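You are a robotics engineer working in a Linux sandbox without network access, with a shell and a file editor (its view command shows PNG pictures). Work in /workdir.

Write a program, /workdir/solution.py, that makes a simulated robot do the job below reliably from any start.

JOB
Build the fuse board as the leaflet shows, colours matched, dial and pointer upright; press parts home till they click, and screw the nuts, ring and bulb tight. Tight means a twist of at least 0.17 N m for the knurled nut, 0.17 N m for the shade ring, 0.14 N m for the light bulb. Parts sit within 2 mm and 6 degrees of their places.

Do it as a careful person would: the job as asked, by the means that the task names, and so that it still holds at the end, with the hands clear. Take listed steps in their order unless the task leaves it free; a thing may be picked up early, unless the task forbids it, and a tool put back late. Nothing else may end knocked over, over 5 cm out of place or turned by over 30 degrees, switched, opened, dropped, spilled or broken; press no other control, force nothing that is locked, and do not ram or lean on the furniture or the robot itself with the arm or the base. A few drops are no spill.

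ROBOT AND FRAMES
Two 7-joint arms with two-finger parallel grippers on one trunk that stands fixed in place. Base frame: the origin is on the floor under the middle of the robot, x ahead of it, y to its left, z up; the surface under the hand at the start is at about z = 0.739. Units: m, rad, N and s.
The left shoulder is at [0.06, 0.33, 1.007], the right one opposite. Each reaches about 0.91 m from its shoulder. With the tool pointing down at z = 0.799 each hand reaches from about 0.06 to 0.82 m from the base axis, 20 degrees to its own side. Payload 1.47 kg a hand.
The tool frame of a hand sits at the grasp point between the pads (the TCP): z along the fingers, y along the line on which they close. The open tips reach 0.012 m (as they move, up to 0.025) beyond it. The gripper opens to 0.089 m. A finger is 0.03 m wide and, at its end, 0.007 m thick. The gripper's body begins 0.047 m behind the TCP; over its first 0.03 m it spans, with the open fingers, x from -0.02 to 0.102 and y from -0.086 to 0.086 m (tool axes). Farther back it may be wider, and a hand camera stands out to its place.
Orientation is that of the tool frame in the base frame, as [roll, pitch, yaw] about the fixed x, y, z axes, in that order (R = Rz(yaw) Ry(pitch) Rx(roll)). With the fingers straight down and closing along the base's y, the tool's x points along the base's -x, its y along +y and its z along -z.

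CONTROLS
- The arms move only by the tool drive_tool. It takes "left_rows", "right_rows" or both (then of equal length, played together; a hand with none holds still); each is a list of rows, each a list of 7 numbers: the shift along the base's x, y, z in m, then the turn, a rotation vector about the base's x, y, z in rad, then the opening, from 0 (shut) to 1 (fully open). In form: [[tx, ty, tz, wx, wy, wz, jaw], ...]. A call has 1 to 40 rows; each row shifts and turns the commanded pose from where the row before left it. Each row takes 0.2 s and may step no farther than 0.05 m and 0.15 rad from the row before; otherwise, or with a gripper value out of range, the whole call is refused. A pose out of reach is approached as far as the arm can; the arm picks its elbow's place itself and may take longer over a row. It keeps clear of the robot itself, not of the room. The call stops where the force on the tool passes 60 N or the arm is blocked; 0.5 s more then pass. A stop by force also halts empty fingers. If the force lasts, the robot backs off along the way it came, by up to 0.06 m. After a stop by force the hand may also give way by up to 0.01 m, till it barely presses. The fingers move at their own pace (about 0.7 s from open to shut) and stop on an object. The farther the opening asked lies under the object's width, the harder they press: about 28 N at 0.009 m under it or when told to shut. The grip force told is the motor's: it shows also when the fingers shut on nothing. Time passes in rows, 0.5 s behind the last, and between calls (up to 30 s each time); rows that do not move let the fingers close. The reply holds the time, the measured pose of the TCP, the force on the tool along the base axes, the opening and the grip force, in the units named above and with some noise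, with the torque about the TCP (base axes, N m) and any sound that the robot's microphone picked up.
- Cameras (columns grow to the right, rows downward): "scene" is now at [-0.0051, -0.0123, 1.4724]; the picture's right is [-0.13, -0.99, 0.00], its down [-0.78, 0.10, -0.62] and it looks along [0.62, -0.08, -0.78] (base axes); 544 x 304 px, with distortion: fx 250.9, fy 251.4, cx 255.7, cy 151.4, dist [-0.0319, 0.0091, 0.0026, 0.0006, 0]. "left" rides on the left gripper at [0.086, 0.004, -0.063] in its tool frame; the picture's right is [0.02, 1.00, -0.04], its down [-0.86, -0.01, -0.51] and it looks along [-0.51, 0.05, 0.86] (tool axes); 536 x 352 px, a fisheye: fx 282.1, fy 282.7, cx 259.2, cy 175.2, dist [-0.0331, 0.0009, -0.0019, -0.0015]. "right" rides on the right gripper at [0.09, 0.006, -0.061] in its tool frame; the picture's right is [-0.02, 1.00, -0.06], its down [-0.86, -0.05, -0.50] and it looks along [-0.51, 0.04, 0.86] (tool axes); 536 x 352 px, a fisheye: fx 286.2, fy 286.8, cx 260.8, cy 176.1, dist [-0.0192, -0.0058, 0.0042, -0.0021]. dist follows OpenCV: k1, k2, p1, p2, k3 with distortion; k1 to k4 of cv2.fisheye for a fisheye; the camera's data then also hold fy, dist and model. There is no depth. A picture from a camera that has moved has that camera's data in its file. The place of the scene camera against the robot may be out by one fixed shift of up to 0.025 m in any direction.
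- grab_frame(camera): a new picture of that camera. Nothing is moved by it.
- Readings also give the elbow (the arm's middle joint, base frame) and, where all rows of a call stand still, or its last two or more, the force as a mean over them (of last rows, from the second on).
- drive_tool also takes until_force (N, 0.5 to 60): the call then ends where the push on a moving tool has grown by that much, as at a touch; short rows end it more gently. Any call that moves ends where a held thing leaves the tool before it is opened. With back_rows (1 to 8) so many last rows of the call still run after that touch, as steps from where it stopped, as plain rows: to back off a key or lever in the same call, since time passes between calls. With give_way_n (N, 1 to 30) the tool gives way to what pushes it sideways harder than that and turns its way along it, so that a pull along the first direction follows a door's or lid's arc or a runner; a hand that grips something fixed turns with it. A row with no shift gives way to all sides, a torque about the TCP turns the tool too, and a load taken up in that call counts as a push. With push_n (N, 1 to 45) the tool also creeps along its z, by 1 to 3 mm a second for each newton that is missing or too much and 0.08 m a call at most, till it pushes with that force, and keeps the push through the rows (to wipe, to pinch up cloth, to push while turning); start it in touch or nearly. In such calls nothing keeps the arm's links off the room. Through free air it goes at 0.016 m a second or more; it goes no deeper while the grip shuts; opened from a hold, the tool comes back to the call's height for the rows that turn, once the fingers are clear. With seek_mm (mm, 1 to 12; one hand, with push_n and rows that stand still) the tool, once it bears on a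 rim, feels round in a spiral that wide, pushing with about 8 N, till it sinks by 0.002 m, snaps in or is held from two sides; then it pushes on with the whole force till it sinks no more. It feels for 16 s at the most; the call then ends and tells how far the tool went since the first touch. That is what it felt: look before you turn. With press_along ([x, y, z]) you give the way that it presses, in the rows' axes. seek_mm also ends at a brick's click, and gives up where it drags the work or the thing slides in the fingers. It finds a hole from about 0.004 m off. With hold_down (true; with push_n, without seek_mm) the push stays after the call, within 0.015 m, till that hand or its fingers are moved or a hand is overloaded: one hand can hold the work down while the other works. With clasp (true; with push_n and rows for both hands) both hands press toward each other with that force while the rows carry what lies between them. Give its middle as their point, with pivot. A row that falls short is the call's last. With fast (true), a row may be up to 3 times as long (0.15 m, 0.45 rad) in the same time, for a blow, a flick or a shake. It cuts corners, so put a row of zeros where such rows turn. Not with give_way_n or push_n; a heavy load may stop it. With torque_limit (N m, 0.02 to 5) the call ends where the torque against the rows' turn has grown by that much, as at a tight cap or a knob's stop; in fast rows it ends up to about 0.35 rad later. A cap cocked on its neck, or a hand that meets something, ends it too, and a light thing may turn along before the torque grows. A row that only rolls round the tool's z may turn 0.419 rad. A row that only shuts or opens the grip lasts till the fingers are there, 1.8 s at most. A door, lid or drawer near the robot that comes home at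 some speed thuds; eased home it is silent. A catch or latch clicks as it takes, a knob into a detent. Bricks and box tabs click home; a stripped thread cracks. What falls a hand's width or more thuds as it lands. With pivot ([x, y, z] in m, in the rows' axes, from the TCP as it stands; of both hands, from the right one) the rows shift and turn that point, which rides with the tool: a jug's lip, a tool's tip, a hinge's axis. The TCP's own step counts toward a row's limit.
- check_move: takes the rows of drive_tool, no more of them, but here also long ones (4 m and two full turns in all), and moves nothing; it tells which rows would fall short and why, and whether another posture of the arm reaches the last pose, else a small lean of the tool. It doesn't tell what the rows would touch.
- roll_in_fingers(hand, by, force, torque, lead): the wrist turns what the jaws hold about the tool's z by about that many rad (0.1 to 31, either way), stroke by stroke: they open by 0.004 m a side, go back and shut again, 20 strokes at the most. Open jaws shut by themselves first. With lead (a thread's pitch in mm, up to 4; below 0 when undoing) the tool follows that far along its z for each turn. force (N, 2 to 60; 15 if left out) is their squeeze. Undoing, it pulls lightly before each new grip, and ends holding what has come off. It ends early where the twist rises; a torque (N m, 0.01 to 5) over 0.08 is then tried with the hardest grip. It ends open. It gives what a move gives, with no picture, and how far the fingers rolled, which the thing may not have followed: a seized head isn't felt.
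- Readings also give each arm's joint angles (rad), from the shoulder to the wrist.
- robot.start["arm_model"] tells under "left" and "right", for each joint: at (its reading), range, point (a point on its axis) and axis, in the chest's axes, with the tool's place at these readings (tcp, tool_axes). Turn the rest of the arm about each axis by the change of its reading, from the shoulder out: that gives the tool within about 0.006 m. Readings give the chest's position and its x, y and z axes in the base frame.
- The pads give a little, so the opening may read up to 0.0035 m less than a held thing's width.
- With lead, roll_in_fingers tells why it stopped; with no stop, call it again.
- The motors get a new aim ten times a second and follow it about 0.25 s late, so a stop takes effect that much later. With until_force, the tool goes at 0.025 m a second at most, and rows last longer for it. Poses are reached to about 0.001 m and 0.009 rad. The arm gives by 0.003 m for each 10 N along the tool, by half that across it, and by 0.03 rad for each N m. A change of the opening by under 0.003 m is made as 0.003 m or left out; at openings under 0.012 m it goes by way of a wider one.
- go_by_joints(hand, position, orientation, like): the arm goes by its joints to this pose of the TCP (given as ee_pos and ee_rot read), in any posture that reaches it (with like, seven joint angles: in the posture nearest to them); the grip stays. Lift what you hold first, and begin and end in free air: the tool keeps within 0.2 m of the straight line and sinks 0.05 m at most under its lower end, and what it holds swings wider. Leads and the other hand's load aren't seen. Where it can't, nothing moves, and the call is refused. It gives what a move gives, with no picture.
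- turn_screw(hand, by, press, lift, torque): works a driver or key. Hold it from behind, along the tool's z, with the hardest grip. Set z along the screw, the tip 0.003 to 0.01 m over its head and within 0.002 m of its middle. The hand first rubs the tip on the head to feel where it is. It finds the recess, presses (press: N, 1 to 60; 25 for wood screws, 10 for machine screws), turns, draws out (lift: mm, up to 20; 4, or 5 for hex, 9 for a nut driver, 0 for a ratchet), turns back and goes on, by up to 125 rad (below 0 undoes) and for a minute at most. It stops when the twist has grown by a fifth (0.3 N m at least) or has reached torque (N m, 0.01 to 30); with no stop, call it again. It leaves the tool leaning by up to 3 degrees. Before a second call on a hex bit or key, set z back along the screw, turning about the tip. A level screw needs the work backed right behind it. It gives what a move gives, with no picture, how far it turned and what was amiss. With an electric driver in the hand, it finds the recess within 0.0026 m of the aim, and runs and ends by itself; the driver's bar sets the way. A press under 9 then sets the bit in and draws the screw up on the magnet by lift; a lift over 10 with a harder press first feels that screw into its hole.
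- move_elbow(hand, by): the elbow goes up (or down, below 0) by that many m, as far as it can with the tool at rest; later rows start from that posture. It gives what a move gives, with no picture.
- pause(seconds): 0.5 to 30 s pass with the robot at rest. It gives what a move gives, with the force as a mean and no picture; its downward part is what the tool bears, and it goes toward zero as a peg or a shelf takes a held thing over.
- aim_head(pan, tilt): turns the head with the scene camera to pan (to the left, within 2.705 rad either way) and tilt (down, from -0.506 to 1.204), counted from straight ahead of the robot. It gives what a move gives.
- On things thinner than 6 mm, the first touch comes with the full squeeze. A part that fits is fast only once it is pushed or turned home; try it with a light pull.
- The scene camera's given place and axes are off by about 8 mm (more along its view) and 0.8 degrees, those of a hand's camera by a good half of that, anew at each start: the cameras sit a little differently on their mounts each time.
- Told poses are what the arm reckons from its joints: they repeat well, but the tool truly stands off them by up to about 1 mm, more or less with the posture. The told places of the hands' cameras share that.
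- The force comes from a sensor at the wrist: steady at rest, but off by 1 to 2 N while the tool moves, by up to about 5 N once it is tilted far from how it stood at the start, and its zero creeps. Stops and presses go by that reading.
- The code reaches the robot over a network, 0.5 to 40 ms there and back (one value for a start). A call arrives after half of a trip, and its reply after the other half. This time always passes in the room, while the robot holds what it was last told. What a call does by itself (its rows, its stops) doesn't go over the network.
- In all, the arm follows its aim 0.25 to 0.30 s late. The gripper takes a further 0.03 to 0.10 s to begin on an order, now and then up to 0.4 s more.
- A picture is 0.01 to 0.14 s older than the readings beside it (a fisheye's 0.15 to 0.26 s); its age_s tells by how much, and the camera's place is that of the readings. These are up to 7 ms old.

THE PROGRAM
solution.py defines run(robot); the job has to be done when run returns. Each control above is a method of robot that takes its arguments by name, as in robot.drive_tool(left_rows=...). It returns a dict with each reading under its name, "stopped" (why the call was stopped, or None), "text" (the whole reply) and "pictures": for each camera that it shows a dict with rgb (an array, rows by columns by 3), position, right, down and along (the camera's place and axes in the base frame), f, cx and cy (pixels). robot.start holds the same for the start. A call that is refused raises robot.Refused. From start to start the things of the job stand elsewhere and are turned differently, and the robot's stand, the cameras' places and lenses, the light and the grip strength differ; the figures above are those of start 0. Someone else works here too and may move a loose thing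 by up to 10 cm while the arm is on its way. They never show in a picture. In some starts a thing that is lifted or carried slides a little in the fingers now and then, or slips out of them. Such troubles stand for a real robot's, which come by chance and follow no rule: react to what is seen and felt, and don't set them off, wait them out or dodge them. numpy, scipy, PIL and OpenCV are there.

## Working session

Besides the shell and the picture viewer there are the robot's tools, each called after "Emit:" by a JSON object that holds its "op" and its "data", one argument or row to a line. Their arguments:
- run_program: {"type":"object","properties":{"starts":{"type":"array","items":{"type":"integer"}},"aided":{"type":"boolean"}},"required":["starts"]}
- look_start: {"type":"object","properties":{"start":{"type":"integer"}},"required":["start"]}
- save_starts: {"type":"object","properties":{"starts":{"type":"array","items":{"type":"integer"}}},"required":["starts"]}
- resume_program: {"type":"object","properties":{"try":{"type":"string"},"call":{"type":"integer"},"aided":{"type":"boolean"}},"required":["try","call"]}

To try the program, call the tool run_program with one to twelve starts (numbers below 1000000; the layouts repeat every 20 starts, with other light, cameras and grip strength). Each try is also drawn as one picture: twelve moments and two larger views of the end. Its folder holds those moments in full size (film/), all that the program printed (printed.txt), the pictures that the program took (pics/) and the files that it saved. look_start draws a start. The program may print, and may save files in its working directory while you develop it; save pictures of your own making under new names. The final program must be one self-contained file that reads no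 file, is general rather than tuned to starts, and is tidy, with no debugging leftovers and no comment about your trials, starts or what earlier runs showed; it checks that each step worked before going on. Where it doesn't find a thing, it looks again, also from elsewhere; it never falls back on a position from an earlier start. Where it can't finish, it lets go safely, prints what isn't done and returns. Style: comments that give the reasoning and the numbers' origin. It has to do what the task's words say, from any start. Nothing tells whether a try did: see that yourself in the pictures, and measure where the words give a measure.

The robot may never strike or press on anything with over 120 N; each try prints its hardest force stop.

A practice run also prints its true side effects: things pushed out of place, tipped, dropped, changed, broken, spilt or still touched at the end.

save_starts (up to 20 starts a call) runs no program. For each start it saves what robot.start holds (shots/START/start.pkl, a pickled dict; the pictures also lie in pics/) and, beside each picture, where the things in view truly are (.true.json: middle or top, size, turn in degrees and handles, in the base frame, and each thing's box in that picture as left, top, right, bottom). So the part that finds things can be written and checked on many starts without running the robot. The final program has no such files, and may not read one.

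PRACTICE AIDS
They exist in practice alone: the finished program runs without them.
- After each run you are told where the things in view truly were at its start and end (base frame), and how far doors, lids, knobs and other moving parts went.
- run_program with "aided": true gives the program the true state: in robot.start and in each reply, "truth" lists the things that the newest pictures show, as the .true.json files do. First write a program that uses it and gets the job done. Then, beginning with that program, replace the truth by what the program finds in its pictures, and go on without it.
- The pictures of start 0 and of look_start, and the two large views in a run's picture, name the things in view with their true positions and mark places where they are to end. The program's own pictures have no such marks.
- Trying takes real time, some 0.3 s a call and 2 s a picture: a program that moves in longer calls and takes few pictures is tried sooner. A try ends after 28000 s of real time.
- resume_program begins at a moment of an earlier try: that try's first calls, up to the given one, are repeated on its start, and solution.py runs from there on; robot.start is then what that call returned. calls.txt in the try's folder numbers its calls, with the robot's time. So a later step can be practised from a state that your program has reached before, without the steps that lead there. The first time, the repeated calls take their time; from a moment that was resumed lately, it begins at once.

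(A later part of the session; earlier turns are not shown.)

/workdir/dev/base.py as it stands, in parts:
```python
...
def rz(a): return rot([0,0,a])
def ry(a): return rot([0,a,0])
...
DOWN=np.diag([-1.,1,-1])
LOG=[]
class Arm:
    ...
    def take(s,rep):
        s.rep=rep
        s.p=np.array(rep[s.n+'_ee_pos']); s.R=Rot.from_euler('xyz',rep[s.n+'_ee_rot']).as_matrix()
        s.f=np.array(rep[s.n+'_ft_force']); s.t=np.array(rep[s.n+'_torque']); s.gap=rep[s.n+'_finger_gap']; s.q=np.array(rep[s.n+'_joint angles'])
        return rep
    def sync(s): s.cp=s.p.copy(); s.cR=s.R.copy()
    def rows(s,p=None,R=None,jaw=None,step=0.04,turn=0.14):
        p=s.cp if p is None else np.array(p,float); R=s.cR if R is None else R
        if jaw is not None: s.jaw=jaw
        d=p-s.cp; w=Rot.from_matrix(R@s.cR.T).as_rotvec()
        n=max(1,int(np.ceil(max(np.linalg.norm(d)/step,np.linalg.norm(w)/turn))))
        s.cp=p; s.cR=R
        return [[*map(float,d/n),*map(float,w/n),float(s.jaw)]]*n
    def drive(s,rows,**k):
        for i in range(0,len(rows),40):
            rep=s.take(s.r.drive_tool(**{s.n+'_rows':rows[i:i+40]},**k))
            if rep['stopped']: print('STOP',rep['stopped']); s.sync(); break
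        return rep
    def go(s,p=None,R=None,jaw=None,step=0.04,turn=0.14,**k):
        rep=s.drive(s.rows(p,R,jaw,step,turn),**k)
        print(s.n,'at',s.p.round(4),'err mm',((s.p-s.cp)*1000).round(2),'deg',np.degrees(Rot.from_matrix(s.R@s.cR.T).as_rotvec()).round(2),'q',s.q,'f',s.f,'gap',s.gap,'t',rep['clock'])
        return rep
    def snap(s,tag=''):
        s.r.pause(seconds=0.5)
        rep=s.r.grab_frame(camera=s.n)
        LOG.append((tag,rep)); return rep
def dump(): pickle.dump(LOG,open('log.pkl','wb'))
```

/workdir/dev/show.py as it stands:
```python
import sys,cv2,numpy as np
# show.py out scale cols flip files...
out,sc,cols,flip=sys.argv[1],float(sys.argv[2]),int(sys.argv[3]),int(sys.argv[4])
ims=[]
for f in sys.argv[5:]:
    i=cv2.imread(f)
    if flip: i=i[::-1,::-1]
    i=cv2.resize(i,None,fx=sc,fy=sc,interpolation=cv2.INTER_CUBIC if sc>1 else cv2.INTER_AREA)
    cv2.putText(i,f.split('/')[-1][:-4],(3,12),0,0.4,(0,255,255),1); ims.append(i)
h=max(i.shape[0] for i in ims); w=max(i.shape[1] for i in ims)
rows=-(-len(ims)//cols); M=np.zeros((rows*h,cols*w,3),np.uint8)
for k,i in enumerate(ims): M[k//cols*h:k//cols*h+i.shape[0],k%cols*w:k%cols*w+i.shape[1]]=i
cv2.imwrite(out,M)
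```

View /workdir/v/a.png

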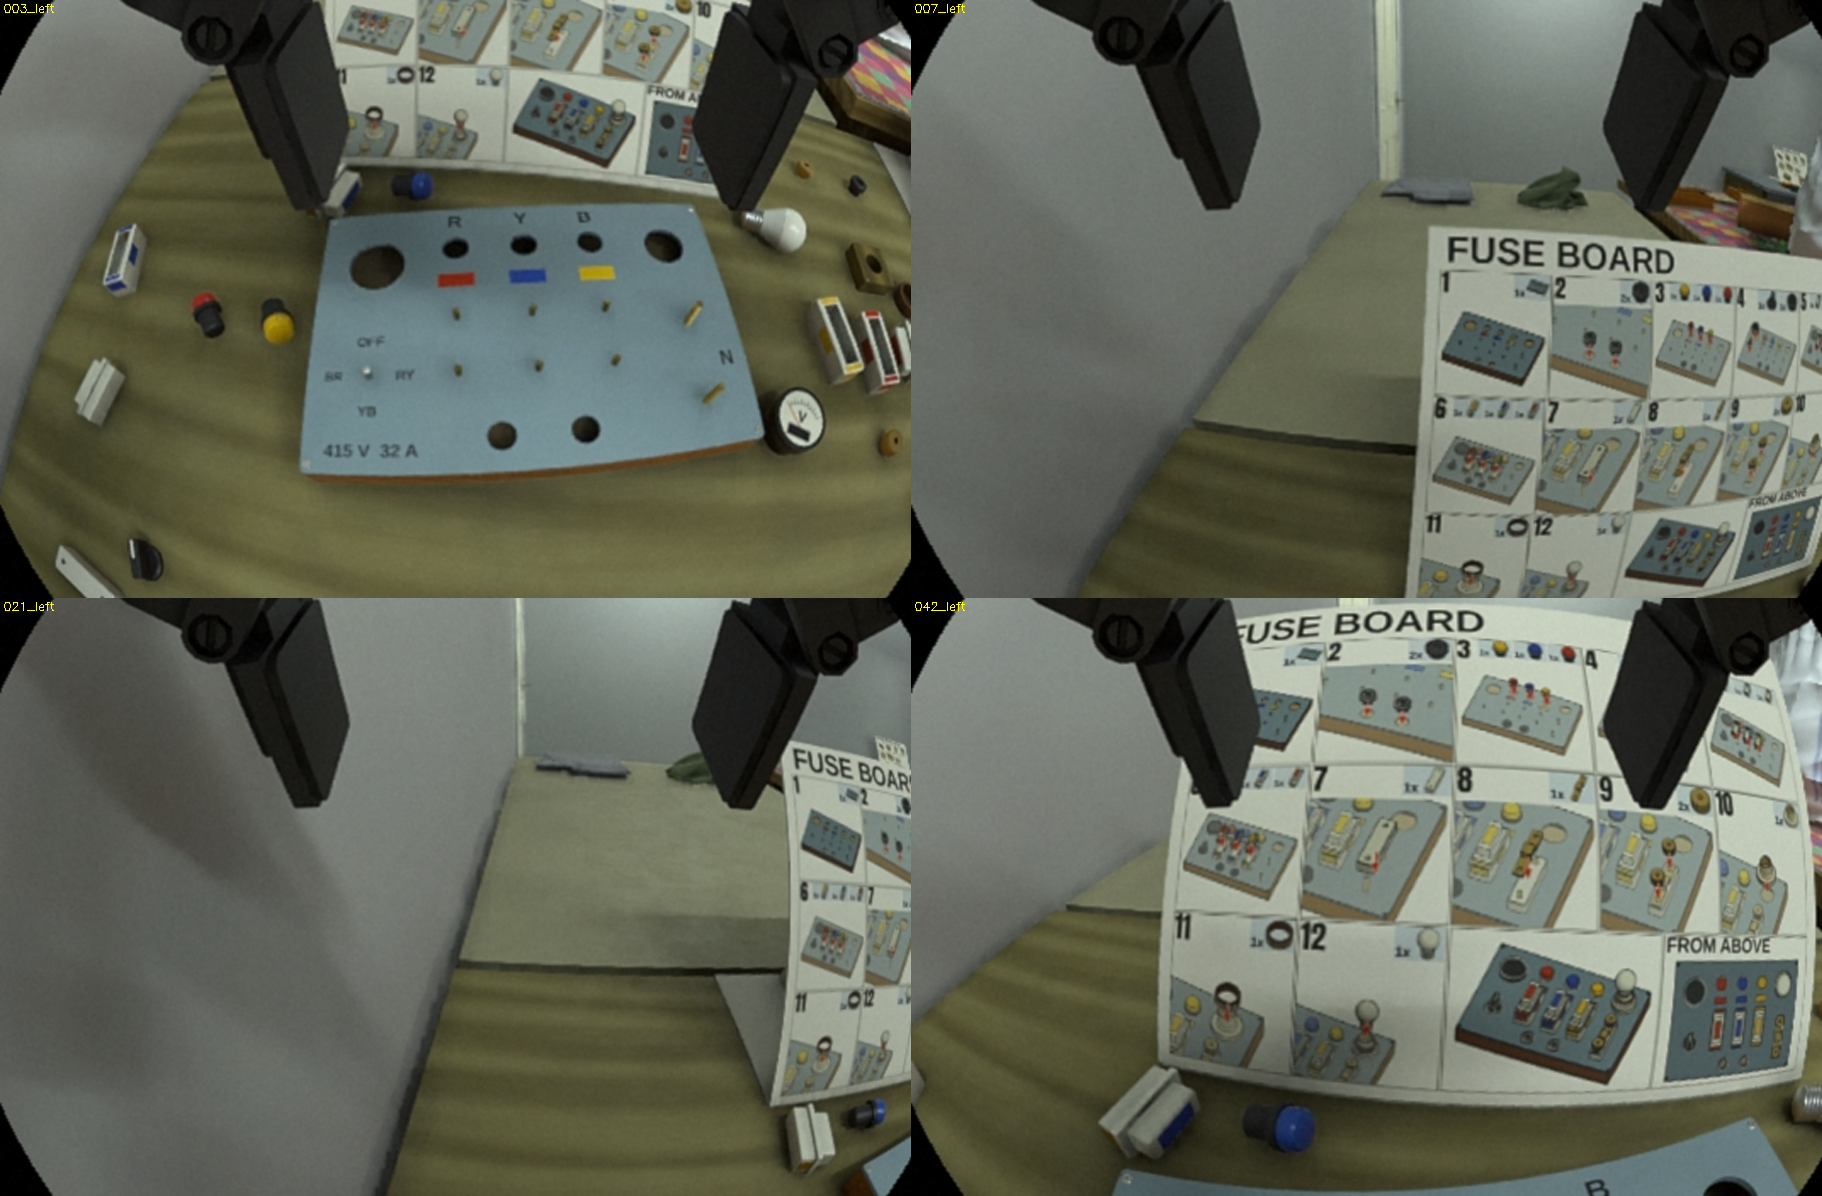

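Emit:
{"op": "save_starts", "data": {
  "starts": [20,21,22,23,24,25,26,27,28,29,30,31,32,33,34,35,36,37,38,39]
}}

```text
shots/20: start.pkl, pics/000_scene.true.json, pics/000_right.true.json, pics/000_left.true.json
shots/21: start.pkl, pics/000_scene.true.json, pics/000_right.true.json, pics/000_left.true.json
shots/22: start.pkl, pics/000_scene.true.json, pics/000_right.true.json, pics/000_left.true.json
shots/23: start.pkl, pics/000_scene.true.json, pics/000_right.true.json, pics/000_left.true.json
shots/24: start.pkl, pics/000_scene.true.json, pics/000_right.true.json, pics/000_left.true.json
shots/25: start.pkl, pics/000_scene.true.json, pics/000_right.true.json, pics/000_left.true.json
shots/26: start.pkl, pics/000_scene.true.json, pics/000_right.true.json, pics/000_left.true.json
shots/27: start.pkl, pics/000_scene.true.json, pics/000_right.true.json, pics/000_left.true.json
shots/28: start.pkl, pics/000_scene.true.json, pics/000_right.true.json, pics/000_left.true.json
shots/29: start.pkl, pics/000_scene.true.json, pics/000_right.true.json, pics/000_left.true.json
shots/30: start.pkl, pics/000_scene.true.json, pics/000_right.true.json, pics/000_left.true.json
shots/31: start.pkl, pics/000_scene.true.json, pics/000_right.true.json, pics/000_left.true.json
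shots/32: start.pkl, pics/000_scene.true.json, pics/000_right.true.json, pics/000_left.true.json
shots/33: start.pkl, pics/000_scene.true.json, pics/000_right.true.json, pics/000_left.true.json
shots/34: start.pkl, pics/000_scene.true.json, pics/000_right.true.json, pics/000_left.true.json
shots/35: start.pkl, pics/000_scene.true.json, pics/000_right.true.json, pics/000_left.true.json
shots/36: start.pkl, pics/000_scene.true.json, pics/000_right.true.json, pics/000_left.true.json
shots/37: start.pkl, pics/000_scene.true.json, pics/000_right.true.json, pics/000_left.true.json
shots/38: start.pkl, pics/000_scene.true.json, pics/000_right.true.json, pics/000_left.true.json
shots/39: start.pkl, pics/000_scene.true.json, pics/000_right.true.json, pics/000_left.true.json
```

```bash
cd /workdir; cat > t.py <<'E'
import json,pickle,cv2,numpy as np,collections
tl=collections.defaultdict(collections.Counter)
for s in range(40):
    T=json.load(open(f'shots/{s}/pics/000_scene.true.json'))['things']
    st=pickle.load(open(f'shots/{s}/start.pkl','rb'))
    for t in T: tl[t['name']][t['tilt']]+=1
    far=[(t['name'].split()[-1],round(min(np.hypot(t['centre'][0]-.06,t['centre'][1]-y) for y in(.33,-.33)).item(),2)) for t in T]
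    sh=[round(float(np.percentile(np.abs(cv2.Laplacian(cv2.cvtColor(st['pictures'][c]['rgb'],7),cv2.CV_32F)),99.5))) for c in('left','right')]
    print(s,T[0]['centre'],T[0]['size'][0],T[0]['yaw'],sh,[st['pictures'][c]['f'] for c in('scene','left','right')],' '.join(f'{a}{b}' for a,b in far if b>0.715) if s<22 else '')
for k,v in tl.items(): print(k,dict(v))
E
python3 t.py
```

```text
0 [0.677, -0.101, 0.772] 0.312 -87.0 [64, 36] [250.9, 282.1, 286.2] carrier0.81 lamp0.84 bush0.84
1 [0.624, 0.03, 0.772] 0.333 -79.0 [93, 69] [191.9, 298.7, 283.3] carrier0.74 carrier0.8
2 [0.629, 0.057, 0.773] 0.332 -71.0 [42, 68] [264.2, 275.3, 285.7] base0.73 carrier0.82 carrier0.8 bush0.8
3 [0.587, 0.082, 0.77] 0.343 -100.0 [53, 38] [208.4, 296.3, 305.6] 
4 [0.612, -0.021, 0.785] 0.337 -79.0 [136, 65] [238.6, 293.2, 308.9] lamp0.76 lamp0.77 bush0.77
5 [0.596, -0.096, 0.768] 0.345 -90.0 [54, 144] [206.3, 282.2, 282.2] lamp0.77 voltmeter0.85 bush0.72
6 [0.669, 0.057, 0.777] 0.313 -77.0 [63, 37] [227.9, 278.0, 285.3] lamp0.83 voltmeter0.75
7 [0.625, -0.024, 0.782] 0.356 -96.0 [37, 120] [198.9, 300.4, 282.4] carrier0.72 knob0.73 bush0.86
8 [0.594, 0.262, 0.766] 0.334 -88.0 [74, 104] [233.0, 291.3, 306.5] carrier0.82 carrier0.81 knob0.82
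9 [0.61, 0.04, 0.777] 0.35 -93.0 [34, 103] [279.2, 281.7, 293.0] carrier0.8
10 [0.609, 0.037, 0.77] 0.306 -86.0 [59, 55] [204.3, 293.5, 302.0] carrier0.79 base0.75 bush0.76
11 [0.674, 0.067, 0.773] 0.337 -90.0 [54, 65] [258.9, 291.1, 286.8] carrier0.75
12 [0.505, 0.098, 0.763] 0.312 2.0 [33, 41] [220.1, 298.1, 291.8] link0.73 lamp0.72
13 [0.443, 0.147, 0.768] 0.315 -1.0 [37, 75] [249.5, 278.7, 279.0] 
14 [0.606, -0.026, 0.786] 0.355 -79.0 [26, 70] [209.4, 301.2, 267.6] lamp0.73 bush0.75 bush0.72
15 [0.661, -0.05, 0.77] 0.314 -90.0 [32, 149] [272.9, 272.0, 290.7] base0.82 bush0.79
16 [0.405, -0.086, 0.776] 0.33 4.0 [77, 32] [222.2, 304.8, 273.0] voltmeter0.76
17 [0.605, -0.027, 0.778] 0.34 -88.0 [74, 37] [260.2, 291.1, 289.5] base0.77 lamp0.75
18 [0.614, 0.039, 0.771] 0.314 -83.0 [66, 73] [221.5, 284.0, 287.8] base0.83 voltmeter0.74
19 [0.635, 0.105, 0.771] 0.312 -68.0 [89, 120] [217.3, 278.9, 278.0] base0.85 voltmeter0.72 knob0.84 bush0.75
20 [0.677, -0.101, 0.772] 0.312 -87.0 [73, 53] [240.2, 298.1, 291.3] carrier0.81 lamp0.84 bush0.84
21 [0.624, 0.03, 0.772] 0.333 -79.0 [65, 68] [237.5, 297.0, 309.5] carrier0.74 carrier0.8
22 [0.629, 0.057, 0.773] 0.332 -71.0 [128, 39] [221.3, 294.9, 269.1] 
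23 [0.587, 0.082, 0.77] 0.343 -100.0 [125, 35] [239.1, 302.6, 288.4] 
24 [0.612, -0.021, 0.785] 0.337 -79.0 [81, 102] [236.3, 276.6, 277.1] 
25 [0.596, -0.096, 0.768] 0.345 -90.0 [57, 78] [237.0, 289.8, 285.1] 
26 [0.669, 0.057, 0.777] 0.313 -77.0 [123, 41] [230.5, 278.9, 286.9] 
27 [0.625, -0.024, 0.782] 0.356 -96.0 [64, 91] [196.7, 288.8, 300.3] 
28 [0.594, 0.262, 0.766] 0.334 -88.0 [52, 64] [259.2, 278.3, 303.9] 
29 [0.61, 0.04, 0.777] 0.35 -93.0 [53, 87] [218.0, 298.3, 300.6] 
30 [0.609, 0.037, 0.77] 0.306 -86.0 [54, 104] [224.5, 284.2, 302.9] 
31 [0.674, 0.067, 0.773] 0.337 -90.0 [75, 84] [234.6, 267.9, 280.9] 
32 [0.505, 0.098, 0.763] 0.312 2.0 [114, 36] [202.8, 284.4, 303.1] 
33 [0.443, 0.147, 0.768] 0.315 -1.0 [47, 152] [189.1, 296.9, 303.0] 
34 [0.606, -0.026, 0.786] 0.355 -79.0 [30, 64] [258.4, 301.6, 284.9] 
35 [0.661, -0.05, 0.77] 0.314 -90.0 [42, 79] [217.3, 288.8, 276.9] 
36 [0.405, -0.086, 0.776] 0.33 4.0 [38, 98] [270.6, 300.7, 287.0] 
37 [0.605, -0.027, 0.778] 0.34 -88.0 [36, 89] [216.7, 273.8, 303.7] 
38 [0.614, 0.039, 0.771] 0.314 -83.0 [52, 95] [217.3, 285.5, 307.3] 
39 [0.635, 0.105, 0.771] 0.312 -68.0 [43, 172] [252.8, 304.0, 276.1] 
fuse board {0: 40}
neutral block {0: 40}
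brass link {0: 40}
red-marked fuse base {0: 40}
red-marked fuse carrier {90: 40}
pilot lamp {79: 120}
blue-marked fuse base {0: 40}
blue-marked fuse carrier {90: 40}
yellow-marked fuse base {0: 40}
yellow-marked fuse carrier {90: 40}
voltmeter {0: 40}
selector knob {0: 40}
cable bush {0: 80}
```

```bash
cd /workdir; cat >> dev/base.py <<'E'
def skew(a): return np.array([[0,-a[2],a[1]],[a[2],0,-a[0]],[-a[1],a[0],0]])
class Kin:
    def __init__(s,start,name):
        m=start['arm_model'][name]; c=np.array(start['chest position'])
        s.q0=np.array(m['at']); s.lo,s.hi=np.array(m['range']).T
        s.pt=np.array(m['point'])+c; s.ax=np.array(m['axis']); s.ax/=np.linalg.norm(s.ax,axis=1)[:,None]
        s.tcp=np.array(m['tcp'])+c; s.R0=np.array(m['tool_axes']).T
        s.K=np.array([skew(a) for a in s.ax]); s.K2=s.K@s.K
    def fk(s,q):
        d=(q-s.q0)[:,None,None]; Rs=np.eye(3)+np.sin(d)*s.K+(1-np.cos(d))*s.K2
        R=np.eye(3); t=np.zeros(3); P=np.zeros((7,3)); A=np.zeros((7,3))
        for i in range(7):
            P[i]=R@s.pt[i]+t; A[i]=R@s.ax[i]; R=R@Rs[i]; t=P[i]-R@s.pt[i]
        return R@s.tcp+t,R@s.R0,P,A
    def ik(s,p,R,q,it=60):
        q=np.array(q,float)
        for k in range(it):
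            p1,R1,P,A=s.fk(q)
            e=np.r_[p-p1,0.3*Rot.from_matrix(R@R1.T).as_rotvec()]
            J=np.vstack([np.cross(A,p1-P).T,0.3*A.T])
            Ji=J.T@np.linalg.inv(J@J.T+(1e-5+0.05*e@e)*np.eye(6))
            g=np.zeros(7); g[2]=-0.3*q[2]*(k<it-15)
            dq=Ji@e+g-Ji@J@g
            q=np.clip(q+dq*min(1,0.5/np.abs(dq).max()),s.lo+0.03,s.hi-0.03); q[3]=max(q[3],0.42)
        return q,np.linalg.norm(e)
    def solve(s,p,R,q):
        best=None
        for q7 in (q[6],0,-2.2,2.2):
            qq,e=s.ik(p,R,np.r_[q[0],0.4,0,1.4,0,1.3,q7])
            if e<5e-4 and (best is None or np.abs(qq-q).sum()<np.abs(best-q).sum()): best=qq
        return best
def cam_in_tool(start,n):
    c=start['pictures'][n]; R=Rot.from_euler('xyz',start[n+'_ee_rot']).as_matrix()
    return R.T@(c['position']-np.array(start[n+'_ee_pos'])),R.T@np.array([c['right'],c['down'],c['along']]).T
E
cat > t.py <<'E'
exec(open('dev/base.py').read())
import json
for s in (23,5):
    st=pickle.load(open(f'shots/{s}/start.pkl','rb'))
    print(st['text'])
    for t in json.load(open(f'shots/{s}/pics/000_scene.true.json'))['things']: print(t['name'],t['centre'],t['yaw'])
k=Kin(st,'left')
np.set_printoptions(precision=4,suppress=True)
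print(*k.fk(np.zeros(7)),sep='\n')
print(*Kin(st,'right').fk(np.zeros(7)),sep='\n')
E
python3 t.py | grep -v -e force -e torque -e chest -e gap; python3 dev/show.py v/a.png 1.7 2 1 shots/5/pics/000_right.png shots/23/pics/000_left.png
```

```text
clock: 0.0
left_ee_pos: [0.3727, 0.274, 1.0873]
left_ee_rot: [-3.142, 0.002, 3.14]
left_joint angles: [1.115, -0.731, -0.618, 2.175, -0.4, 1.595, -2.527]
left_elbow: [0.0151, 0.491, 1.2539]
right_ee_pos: [0.3773, -0.1056, 1.0623]
right_ee_rot: [-3.141, 0.0, -3.142]
right_joint angles: [0.941, -0.319, -0.274, 2.079, -0.087, 1.374, -2.445]
right_elbow: [0.045, -0.3741, 1.3011]
head pan, tilt: [0.162, 0.986]
fuse board [0.587, 0.082, 0.77] -100.0
neutral block [0.657, 0.308, 0.744] 121.0
brass link [0.38, -0.071, 0.741] 94.0
red-marked fuse base [0.375, 0.3, 0.749] 85.0
red-marked fuse carrier [0.548, 0.38, 0.748] 160.0
pilot lamp [0.361, 0.369, 0.749] -113.0
blue-marked fuse base [0.746, 0.298, 0.749] -166.0
blue-marked fuse carrier [0.708, 0.469, 0.748] -50.0
pilot lamp [0.595, 0.548, 0.749] -92.0
yellow-marked fuse base [0.456, -0.162, 0.749] 45.0
yellow-marked fuse carrier [0.258, 0.288, 0.748] -160.0
pilot lamp [0.456, 0.434, 0.749] -15.0
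voltmeter [0.569, -0.162, 0.752] 113.0
selector knob [0.571, -0.385, 0.746] 61.0
cable bush [0.672, -0.158, 0.745] 74.0
cable bush [0.756, -0.172, 0.745] 18.0
clock: 0.0
left_ee_pos: [0.4182, 0.1975, 1.0773]
left_ee_rot: [-3.141, -0.002, -3.14]
left_joint angles: [0.38, -0.326, -0.023, 2.054, -0.005, 1.414, -2.78]
left_elbow: [0.0191, 0.348, 1.3009]
right_ee_pos: [0.4281, -0.1757, 1.028]
right_ee_rot: [3.141, 0.0, 3.141]
right_joint angles: [1.154, -0.349, -0.656, 2.138, -0.218, 1.292, -2.552]
right_elbow: [0.065, -0.399, 1.2972]
head pan, tilt: [-0.021, 0.902]
fuse board [0.596, -0.096, 0.768] -90.0
neutral block [0.577, 0.209, 0.741] -57.0
brass link [0.481, -0.425, 0.738] -119.0
yellow-marked fuse base [0.513, -0.513, 0.746] 84.0
yellow-marked fuse carrier [0.363, -0.139, 0.745] 59.0
pilot lamp [0.723, 0.315, 0.746] 132.0
red-marked fuse base [0.412, 0.275, 0.746] 169.0
red-marked fuse carrier [0.526, -0.315, 0.745] -97.0
pilot lamp [0.805, 0.134, 0.746] -73.0
blue-marked fuse base [0.679, -0.371, 0.746] 160.0
blue-marked fuse carrier [0.715, 0.128, 0.745] 173.0
pilot lamp [0.36, 0.121, 0.746] -35.0
voltmeter [0.903, 0.252, 0.749] -70.0
selector knob [0.461, -0.36, 0.743] -75.0
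cable bush [0.748, -0.133, 0.743] -167.0
cable bush [0.342, -0.195, 0.743] 9.0
[-0.0411  0.33    1.8893]
[[-1.      0.0001  0.0001]
 [-0.0001 -1.      0.0001]
 [ 0.0001  0.0001  1.    ]]
[[ 0.0599  0.33    1.0069]
 [ 0.0599  0.33    1.0069]
 [ 0.0599  0.33    1.3   ]
 [ 0.1124  0.33    1.2999]
 [ 0.0349  0.33    1.6425]
 [ 0.0349  0.33    1.6425]
 [-0.0411  0.33    1.7395]]
[[ 0.      0.     -1.    ]
 [-0.0001  1.      0.    ]
 [-0.0001 -0.0001 -1.    ]
 [ 0.      1.     -0.    ]
 [-0.     -0.0001 -1.    ]
 [-0.      1.     -0.    ]
 [-0.0001 -0.0001 -1.    ]]
[-0.0408 -0.3301  1.8893]
[[-1.     -0.     -0.    ]
 [ 0.     -1.     -0.0001]
 [-0.     -0.0001  1.    ]]
[[ 0.0599 -0.33    1.0069]
 [ 0.0599 -0.33    1.0069]
 [ 0.06   -0.33    1.2999]
 [ 0.1125 -0.33    1.2999]
 [ 0.035  -0.3301  1.6424]
 [ 0.035  -0.3301  1.6424]
 [-0.0409 -0.33    1.7395]]
[[ 0.      0.      1.    ]
 [ 0.      1.      0.    ]
 [ 0.0001  0.      1.    ]
 [ 0.0001  1.      0.    ]
 [ 0.0002 -0.0001  1.    ]
 [-0.      1.      0.    ]
 [-0.     -0.0001  1.    ]]
```

View /workdir/v/a.png

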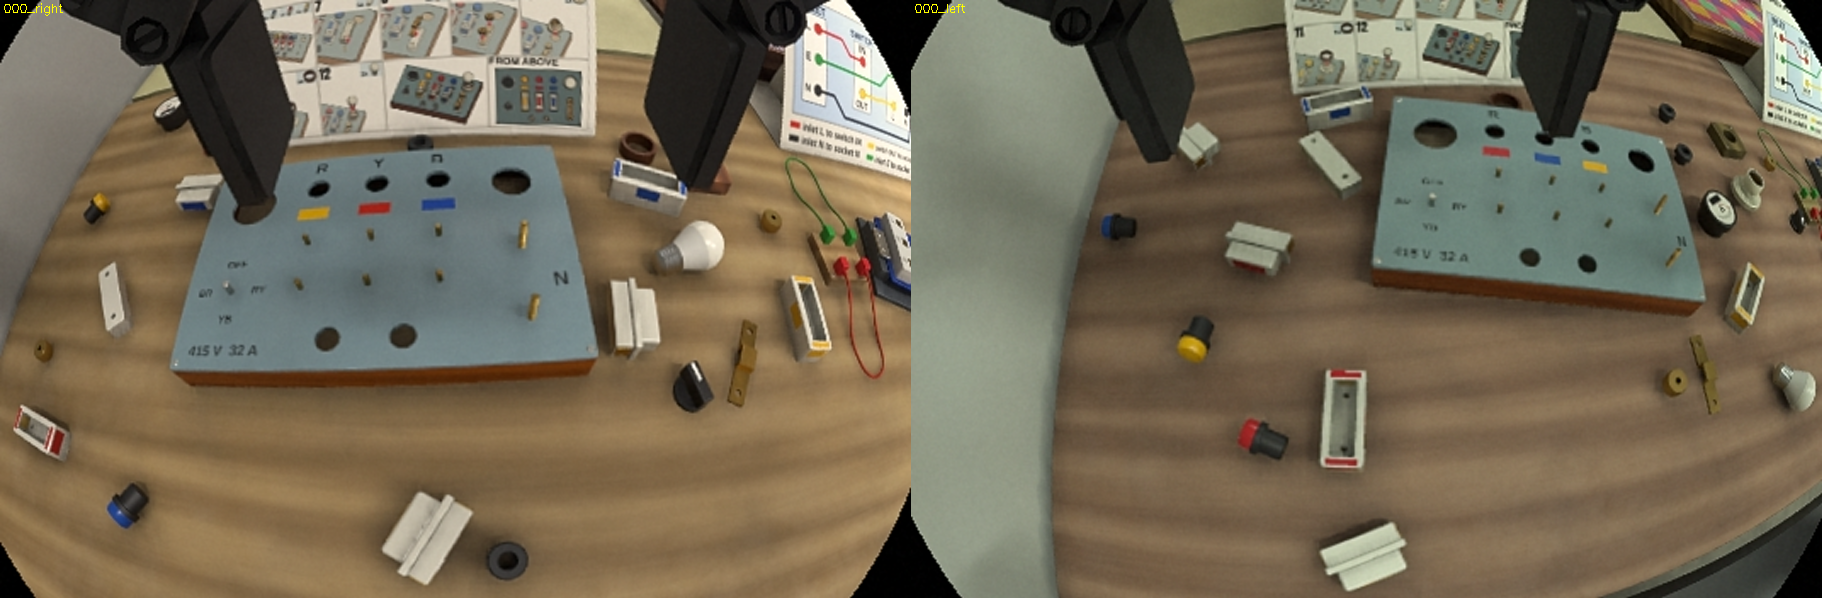

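```bash
cd /workdir; cat >> dev/base.py <<'E'
class Cam:
    def __init__(s,c):
        s.rgb=c['rgb']; s.p=np.array(c['position'],float); s.R=np.array([c['right'],c['down'],c['along']],float).T
        s.f=np.array([c['f'],c['fy']]); s.c=np.array([c['cx'],c['cy']]); s.d=np.array(c['dist']); s.fish=c['model']=='fisheye'
    def proj(s,P):
        X=(np.asarray(P)-s.p)@s.R
        if s.fish:
            r=np.hypot(X[...,0],X[...,1])+1e-12; t=np.arctan2(r,X[...,2]); t2=t*t; k=s.d
            return X[...,:2]*(t*(1+t2*(k[0]+t2*(k[1]+t2*(k[2]+t2*k[3]))))/r)[...,None]*s.f+s.c
        x,y=X[...,0]/X[...,2],X[...,1]/X[...,2]; r2=x*x+y*y; k1,k2,p1,p2,k3=s.d; g=1+r2*(k1+r2*(k2+r2*k3))
        return np.stack([x*g+2*p1*x*y+p2*(r2+2*x*x),y*g+p1*(r2+2*y*y)+2*p2*x*y],-1)*s.f+s.c
E
cat > t.py <<'E'
exec(open('dev/base.py').read())
import json
out=[]
for s,z in ((5,0.745),(33,0.748)):
    st=pickle.load(open(f'shots/{s}/start.pkl','rb'))
    X,Y=np.meshgrid(1.0-np.arange(750)*.001,0.2-np.arange(900)*.001,indexing='ij')
    c=Cam(st['pictures']['right']); uv=c.proj(np.dstack([X,Y,X*0+z])).astype('f4')
    im=cv2.remap(c.rgb,uv,None,cv2.INTER_CUBIC)[...,::-1].copy()
    for i in range(0,750,100):
        for j in range(0,900,100): cv2.circle(im,(j,i),1,(0,255,255),-1); cv2.putText(im,f'{1-i/1000:.1f},{.2-j/1000:.1f}',(j+2,i+10),0,.3,(0,255,255))
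    out.append(im); print(st['left_ee_pos'],st['right_ee_pos'])
    if s==33:
      for t in json.load(open(f'shots/{s}/pics/000_scene.true.json'))['things']: print(t['name'],t['centre'],t['yaw'])
cv2.imwrite('v/a.png',np.hstack(out))
E
python3 t.py
```

```text
[0.4182, 0.1975, 1.0773] [0.4281, -0.1757, 1.028]
[0.4232, 0.1873, 1.0796] [0.4189, -0.1958, 1.0734]
fuse board [0.443, 0.147, 0.768] -1.0
neutral block [0.554, -0.061, 0.744] 19.0
brass link [0.694, 0.08, 0.741] -87.0
blue-marked fuse base [0.714, 0.575, 0.749] 103.0
blue-marked fuse carrier [0.387, 0.38, 0.748] -154.0
pilot lamp [0.677, 0.459, 0.749] -8.0
red-marked fuse base [0.668, -0.1, 0.749] 6.0
red-marked fuse carrier [0.695, 0.165, 0.748] -92.0
pilot lamp [0.645, 0.22, 0.749] -11.0
yellow-marked fuse base [0.54, 0.364, 0.749] 12.0
yellow-marked fuse carrier [0.728, 0.283, 0.748] 77.0
pilot lamp [0.501, 0.535, 0.749] 122.0
voltmeter [0.672, -0.328, 0.751] 140.0
selector knob [0.589, 0.415, 0.746] 5.0
cable bush [0.435, -0.29, 0.745] 29.0
cable bush [0.433, -0.149, 0.745] -72.0
```

View /workdir/v/a.png

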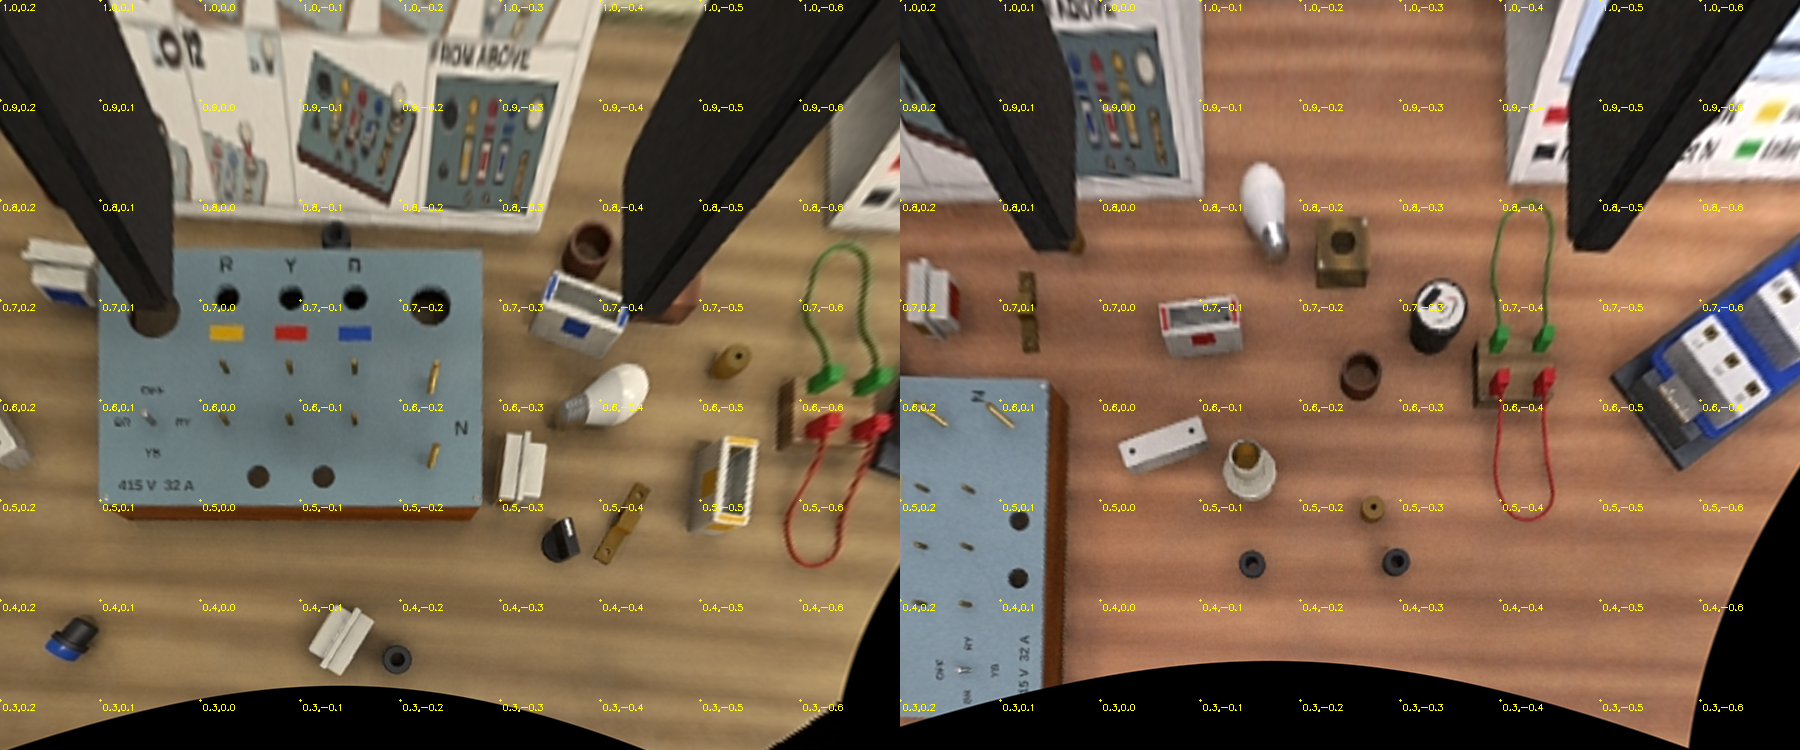

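```bash
cd /workdir; cat dev/base.py > solution.py; cat >> solution.py <<'E'
def run(robot):
    t0=time.time()
    L=Arm(robot,'left'); A=Arm(robot,'right'); K=Kin(robot.start,'right')
    cp,cR=cam_in_tool(robot.start,'right')
    L.go([0.3,0.25,1.2],ry(-0.5)@DOWN)
    robot.aim_head(pan=-2.0,tilt=0.0); robot.grab_frame(camera='scene')
    L.go([0.45,0.25,1.4],ry(-1.7)@DOWN); robot.grab_frame(camera='left')
    five=abs(A.p[2]-1.028)<0.01
    if five:
        zt=0.732; B=(0.596,-0.096)
        T=dict(link=(.481,-.425),knob=(.461,-.36),base=(.513,-.513),bulb=(.598,-.402),carrier=(.363,-.139),bush=(.342,-.195),lamp=(.36,.121))
    else:
        zt=0.735; B=(0.443,0.147)
        T=dict(holder=(.525,-.15),nut=(.49,-.272),block=(.554,-.061),ring=(.622,-.26),meter=(.672,-.328),stand=(.74,-.242))
    def view(tag,X,az,el,d,roll=0):
        az,el=np.radians([az,el])
        al=np.array([np.cos(el)*np.cos(az),np.cos(el)*np.sin(az),-np.sin(el)]); ri=np.array([-np.sin(az),np.cos(az),0])
        Rc=np.array([ri,np.cross(al,ri),al]).T@rz(roll); R=Rc@cR.T
        while True:
            p=X-al*d-R@cp
            if p[2]>zt+0.08 and (X-al*d)[2]>zt+0.1: break
            d+=0.005
        q=K.solve(p,R,A.q)
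        if q is None: return False
        try:
            A.sync()
            if A.p[2]<zt+.14: A.drive(A.rows(A.p+[0,0,0.07]))
            q2,e=K.ik(p+[0,0,.06],R,q)
            if e>1e-3: return False
            rep=A.take(robot.go_by_joints(hand='right',position=list(p+[0,0,.06]),orientation=list(Rot.from_matrix(R).as_euler('xyz')),like=list(q2)))
            print(tag,'dq',(A.q-q2).round(2),rep['stopped'],round(time.time()-t0))
            A.sync(); A.go(p,R); rep=A.snap(tag); LOG[-1]+= (A.rep,)
            return True
        except robot.Refused as e: print('refused',e)
    for az,el,d in ((0,80,.3),(50,70,.25),(-50,80,.28),(100,80,.3),(170,90,.3),(30,45,.25),(80,45,.25),(-100,90,.3),(45,100,.25)):
        view('board',np.array([*B,zt+.03]),az,el,d)
    if five:
        for X in ((.57,-.22),(.60,-.1),(.56,.03),(.67,-.2),(.67,0)):
            view('bdet',np.array([*X,zt+.035]),20,85,.15); view('bdet',np.array([*X,zt+.035]),30,40,.15)
    for n,xy in T.items():
        X=np.array([*xy,zt+0.012]); a0=np.degrees(np.arctan2(X[1]+.33,X[0]-.06))
        for az,el in ((0,90),(0,35),(70,40),(-70,40),(150,55),(-150,55)):
            view(n,X,a0+az,el,.12)
    seen={}
    for l in LOG:
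        for t in l[1].get('truth',[]): seen[t['name'],str(t.get('centre'))]=t
    for t in seen.values(): print(t)
    dump()
E
```

```text
(no output)
```

Emit:
{"op": "run_program", "data": {
  "starts": [5,33],
  "aided": true
}}

```text
start 5: the program ran to its end; ended at 289 s after 213 calls; force stops 0; side effects: none; picture: runs/005_start5/film.png
truly, at the start (base frame, m): fuse board middle [0.596, -0.096, 0.768], turned -90.0 degrees; neutral block middle [0.577, 0.209, 0.741], turned -57.0 degrees; brass link middle [0.481, -0.425, 0.738], turned -119.0 degrees; yellow-marked fuse base middle [0.513, -0.513, 0.746], turned 84.0 degrees; yellow-marked fuse carrier middle [0.363, -0.139, 0.745], turned 59.0 degrees; pilot lamp middle [0.723, 0.315, 0.746], turned 132.0 degrees; red-marked fuse base middle [0.412, 0.275, 0.746], turned 169.0 degrees; red-marked fuse carrier middle [0.526, -0.315, 0.745], turned -97.0 degrees; pilot lamp middle [0.805, 0.134, 0.746], turned -73.0 degrees; blue-marked fuse base middle [0.679, -0.371, 0.746], turned 160.0 degrees; blue-marked fuse carrier middle [0.715, 0.128, 0.745], turned 173.0 degrees; pilot lamp middle [0.36, 0.121, 0.746], turned -35.0 degrees; voltmeter middle [0.903, 0.252, 0.749], turned -70.0 degrees; selector knob middle [0.461, -0.36, 0.743], turned -75.0 degrees; cable bush middle [0.748, -0.133, 0.743], turned -167.0 degrees; cable bush middle [0.342, -0.195, 0.743], turned 9.0 degrees
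truly, at the end (base frame, m): fuse board middle [0.596, -0.096, 0.768], turned -90.0 degrees; neutral block middle [0.577, 0.209, 0.741], turned -57.0 degrees; brass link middle [0.481, -0.425, 0.738], turned -119.0 degrees; yellow-marked fuse base middle [0.513, -0.513, 0.746], turned 84.0 degrees; yellow-marked fuse carrier middle [0.363, -0.139, 0.745], turned 59.0 degrees; pilot lamp middle [0.723, 0.315, 0.746], turned 132.0 degrees; red-marked fuse base middle [0.412, 0.275, 0.746], turned 169.0 degrees; red-marked fuse carrier middle [0.526, -0.315, 0.745], turned -97.0 degrees; pilot lamp middle [0.805, 0.134, 0.746], turned -73.0 degrees; blue-marked fuse base middle [0.679, -0.371, 0.746], turned 160.0 degrees; blue-marked fuse carrier middle [0.715, 0.128, 0.745], turned 173.0 degrees; pilot lamp middle [0.36, 0.121, 0.746], turned -35.0 degrees; voltmeter middle [0.903, 0.252, 0.749], turned -70.0 degrees; selector knob middle [0.461, -0.36, 0.743], turned -75.0 degrees; cable bush middle [0.748, -0.133, 0.743], turned -167.0 degrees; cable bush middle [0.342, -0.195, 0.743], turned 9.0 degrees
err mm [ 0.8   0.54 -0.86] deg [-0.01 -0.01 -0.04] q [ 0.948  0.487  0.04   1.834  0.002  0.911 -0.545] f [-0.6 -0.5  0.1] gap 0.0888 t 287.5
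{'name': 'fuse board', 'centre': [0.596, -0.096, 0.768], 'size': [0.345, 0.23, 0.072], 'yaw': -90.0, 'tilt': 0, 'foot_top_z': [0.732, 0.804]}
{'name': 'neutral block', 'centre': [0.577, 0.209, 0.741], 'size': [0.027, 0.092, 0.019], 'yaw': -57.0, 'tilt': 0, 'foot_top_z': [0.732, 0.751]}
{'name': 'brass link', 'centre': [0.481, -0.425, 0.738], 'size': [0.017, 0.088, 0.013], 'yaw': -119.0, 'tilt': 0, 'foot_top_z': [0.732, 0.744]}
{'name': 'yellow-marked fuse base', 'centre': [0.513, -0.513, 0.746], 'size': [0.033, 0.081, 0.029], 'yaw': 84.0, 'tilt': 0, 'foot_top_z': [0.732, 0.761]}
{'name': 'yellow-marked fuse carrier', 'centre': [0.363, -0.139, 0.745], 'size': [0.027, 0.066, 0.041], 'yaw': 59.0, 'tilt': 90, 'foot_top_z': [0.732, 0.759]}
{'name': 'pilot lamp', 'centre': [0.723, 0.315, 0.746], 'size': [0.03, 0.03, 0.039], 'yaw': 132.0, 'tilt': 79, 'foot_top_z': [0.728, 0.765]}
{'name': 'red-marked fuse base', 'centre': [0.412, 0.275, 0.746], 'size': [0.033, 0.081, 0.029], 'yaw': 169.0, 'tilt': 0, 'foot_top_z': [0.732, 0.761]}
{'name': 'red-marked fuse carrier', 'centre': [0.526, -0.315, 0.745], 'size': [0.027, 0.066, 0.041], 'yaw': -97.0, 'tilt': 90, 'foot_top_z': [0.732, 0.759]}
{'name': 'pilot lamp', 'centre': [0.805, 0.134, 0.746], 'size': [0.03, 0.03, 0.039], 'yaw': -73.0, 'tilt': 79, 'foot_top_z': [0.728, 0.765]}
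{'name': 'blue-marked fuse base', 'centre': [0.679, -0.371, 0.746], 'size': [0.033, 0.081, 0.029], 'yaw': 160.0, 'tilt': 0, 'foot_top_z': [0.732, 0.761]}
{'name': 'blue-marked fuse carrier', 'centre': [0.715, 0.128, 0.745], 'size': [0.027, 0.066, 0.041], 'yaw': 173.0, 'tilt': 90, 'foot_top_z': [0.732, 0.759]}
{'name': 'pilot lamp', 'centre': [0.36, 0.121, 0.746], 'size': [0.03, 0.03, 0.039], 'yaw': -35.0, 'tilt': 79, 'foot_top_z': [0.728, 0.765]}
{'name': 'voltmeter', 'centre': [0.903, 0.252, 0.749], 'size': [0.056, 0.056, 0.035], 'yaw': -70.0, 'tilt': 0, 'foot_top_z': [0.732, 0.767]}
{'name': 'selector knob', 'centre': [0.461, -0.36, 0.743], 'size': [0.035, 0.038, 0.023], 'yaw': -75.0, 'tilt': 0, 'foot_top_z': [0.732, 0.755]}
{'name': 'cable bush', 'centre': [0.748, -0.133, 0.743], 'size': [0.028, 0.027, 0.022], 'yaw': -167.0, 'tilt': 0, 'foot_top_z': [0.732, 0.754]}
{'name': 'cable bush', 'centre': [0.342, -0.195, 0.743], 'size': [0.028, 0.027, 0.022], 'yaw': 9.0, 'tilt': 0, 'foot_top_z': [0.732, 0.754]}

start 33: the program ran to its end; ended at 245 s after 174 calls; force stops 0; side effects: none; picture: runs/005_start33/film.png
truly, at the start (base frame, m): fuse board middle [0.443, 0.147, 0.768], turned -1.0 degrees; neutral block middle [0.554, -0.061, 0.744], turned 19.0 degrees; brass link middle [0.694, 0.08, 0.741], turned -87.0 degrees; blue-marked fuse base middle [0.714, 0.575, 0.749], turned 103.0 degrees; blue-marked fuse carrier middle [0.387, 0.38, 0.748], turned -154.0 degrees; pilot lamp middle [0.677, 0.459, 0.749], turned -8.0 degrees; red-marked fuse base middle [0.668, -0.1, 0.749], turned 6.0 degrees; red-marked fuse carrier middle [0.695, 0.165, 0.748], turned -92.0 degrees; pilot lamp middle [0.645, 0.22, 0.749], turned -11.0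 degrees; yellow-marked fuse base middle [0.54, 0.364, 0.749], turned 12.0 degrees; yellow-marked fuse carrier middle [0.728, 0.283, 0.748], turned 77.0 degrees; pilot lamp middle [0.501, 0.535, 0.749], turned 122.0 degrees; voltmeter middle [0.672, -0.328, 0.751], turned 140.0 degrees; selector knob middle [0.589, 0.415, 0.746], turned 5.0 degrees; cable bush middle [0.435, -0.29, 0.745], turned 29.0 degrees; cable bush middle [0.433, -0.149, 0.745], turned -72.0 degrees
truly, at the end (base frame, m): fuse board middle [0.443, 0.147, 0.768], turned -1.0 degrees; neutral block middle [0.554, -0.061, 0.744], turned 19.0 degrees; red-marked fuse base middle [0.668, -0.1, 0.749], turned 6.0 degrees; voltmeter middle [0.672, -0.328, 0.751], turned 140.0 degrees; cable bush middle [0.435, -0.29, 0.745], turned 29.0 degrees; cable bush middle [0.433, -0.149, 0.745], turned -72.0 degrees; knurled nut middle [0.489, -0.268, 0.744], turned 142.0 degrees; lamp holder middle [0.524, -0.146, 0.758], turned -149.0 degrees; shade ring middle [0.625, -0.257, 0.743], turned -144.0 degrees; light bulb middle [0.769, -0.165, 0.754], turned -93.0 degrees; green plug middle [0.648, -0.388, 0.753], turned -89.0 degrees; green lead middle [0.736, -0.419, 0.743]; red plug middle [0.607, -0.388, 0.753], turned 94.0 degrees; green plug middle [0.648, -0.431, 0.753], turned -95.0 degrees; red plug middle [0.608, -0.431, 0.753], turned 91.0 degrees; red lead middle [0.535, -0.42, 0.744]
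urled nut', 'centre': [0.489, -0.268, 0.744], 'size': [0.024, 0.024, 0.017], 'yaw': 142.0, 'tilt': 0, 'foot_top_z': [0.735, 0.752]}
{'name': 'knurled nut', 'centre': [0.76, 0.032, 0.744], 'size': [0.024, 0.024, 0.017], 'yaw': 143.0, 'tilt': 0, 'foot_top_z': [0.735, 0.752]}
{'name': 'lamp holder', 'centre': [0.524, -0.146, 0.758], 'size': [0.052, 0.052, 0.045], 'yaw': -149.0, 'tilt': 0, 'foot_top_z': [0.735, 0.78]}
{'name': 'voltmeter', 'centre': [0.672, -0.328, 0.751], 'size': [0.052, 0.052, 0.032], 'yaw': 140.0, 'tilt': 0, 'foot_top_z': [0.735, 0.767]}
{'name': 'cable bush', 'centre': [0.435, -0.29, 0.745], 'size': [0.026, 0.025, 0.021], 'yaw': 29.0, 'tilt': 0, 'foot_top_z': [0.735, 0.756]}
{'name': 'cable bush', 'centre': [0.433, -0.149, 0.745], 'size': [0.026, 0.025, 0.021], 'yaw': -72.0, 'tilt': 0, 'foot_top_z': [0.735, 0.756]}
{'name': 'shade ring', 'centre': [0.625, -0.257, 0.743], 'size': [0.041, 0.041, 0.015], 'yaw': -144.0, 'tilt': 0, 'foot_top_z': [0.735, 0.75]}
{'name': 'light bulb', 'centre': [0.769, -0.165, 0.754], 'size': [0.043, 0.043, 0.071], 'yaw': -93.0, 'tilt': 78, 'foot_top_z': [0.718, 0.79]}
{'name': 'red plug', 'centre': [0.607, -0.388, 0.753], 'size': [0.012, 0.014, 0.027], 'yaw': 94.0, 'tilt': 0, 'foot_top_z': [0.739, 0.766]}
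{'name': 'green plug', 'centre': [0.648, -0.388, 0.753], 'size': [0.012, 0.014, 0.027], 'yaw': -89.0, 'tilt': 0, 'foot_top_z': [0.739, 0.766]}
{'name': 'red lead', 'centre': [0.535, -0.42, 0.744], 'corners': [[0.485, -0.416, 0.737], [0.493, -0.449, 0.737], [0.597, -0.431, 0.758], [0.596, -0.389, 0.758]], 'top_z': 0.759}
{'name': 'red plug', 'centre': [0.608, -0.431, 0.753], 'size': [0.012, 0.014, 0.027], 'yaw': 91.0, 'tilt': 0, 'foot_top_z': [0.739, 0.766]}
{'name': 'green plug', 'centre': [0.648, -0.431, 0.753], 'size': [0.012, 0.014, 0.027], 'yaw': -95.0, 'tilt': 0, 'foot_top_z': [0.739, 0.766]}
{'name': 'green lead', 'centre': [0.736, -0.419, 0.743], 'corners': [[0.659, -0.431, 0.759], [0.796, -0.447, 0.737], [0.799, -0.413, 0.737], [0.659, -0.387, 0.758]], 'top_z': 0.759}
{'name': 'clamped power plate', 'centre': [0.658, -0.652, 0.76], 'size': [0.263, 0.121, 0.049], 'yaw': -53.0, 'tilt': 0, 'foot_top_z': [0.735, 0.784]}
{'name': 'fuse board leaflet', 'centre': [0.909, 0.13, 0.878], 'size': [0.453, 0.208, 0.286], 'yaw': -89.0, 'tilt': 0, 'foot_top_z': [0.735, 1.022]}
{'name': 'wiring chart', 'centre': [0.919, -0.61, 0.865], 'size': [0.41, 0.188, 0.259], 'yaw': -89.0, 'tilt': 0, 'foot_top_z': [0.735, 0.994]}
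```

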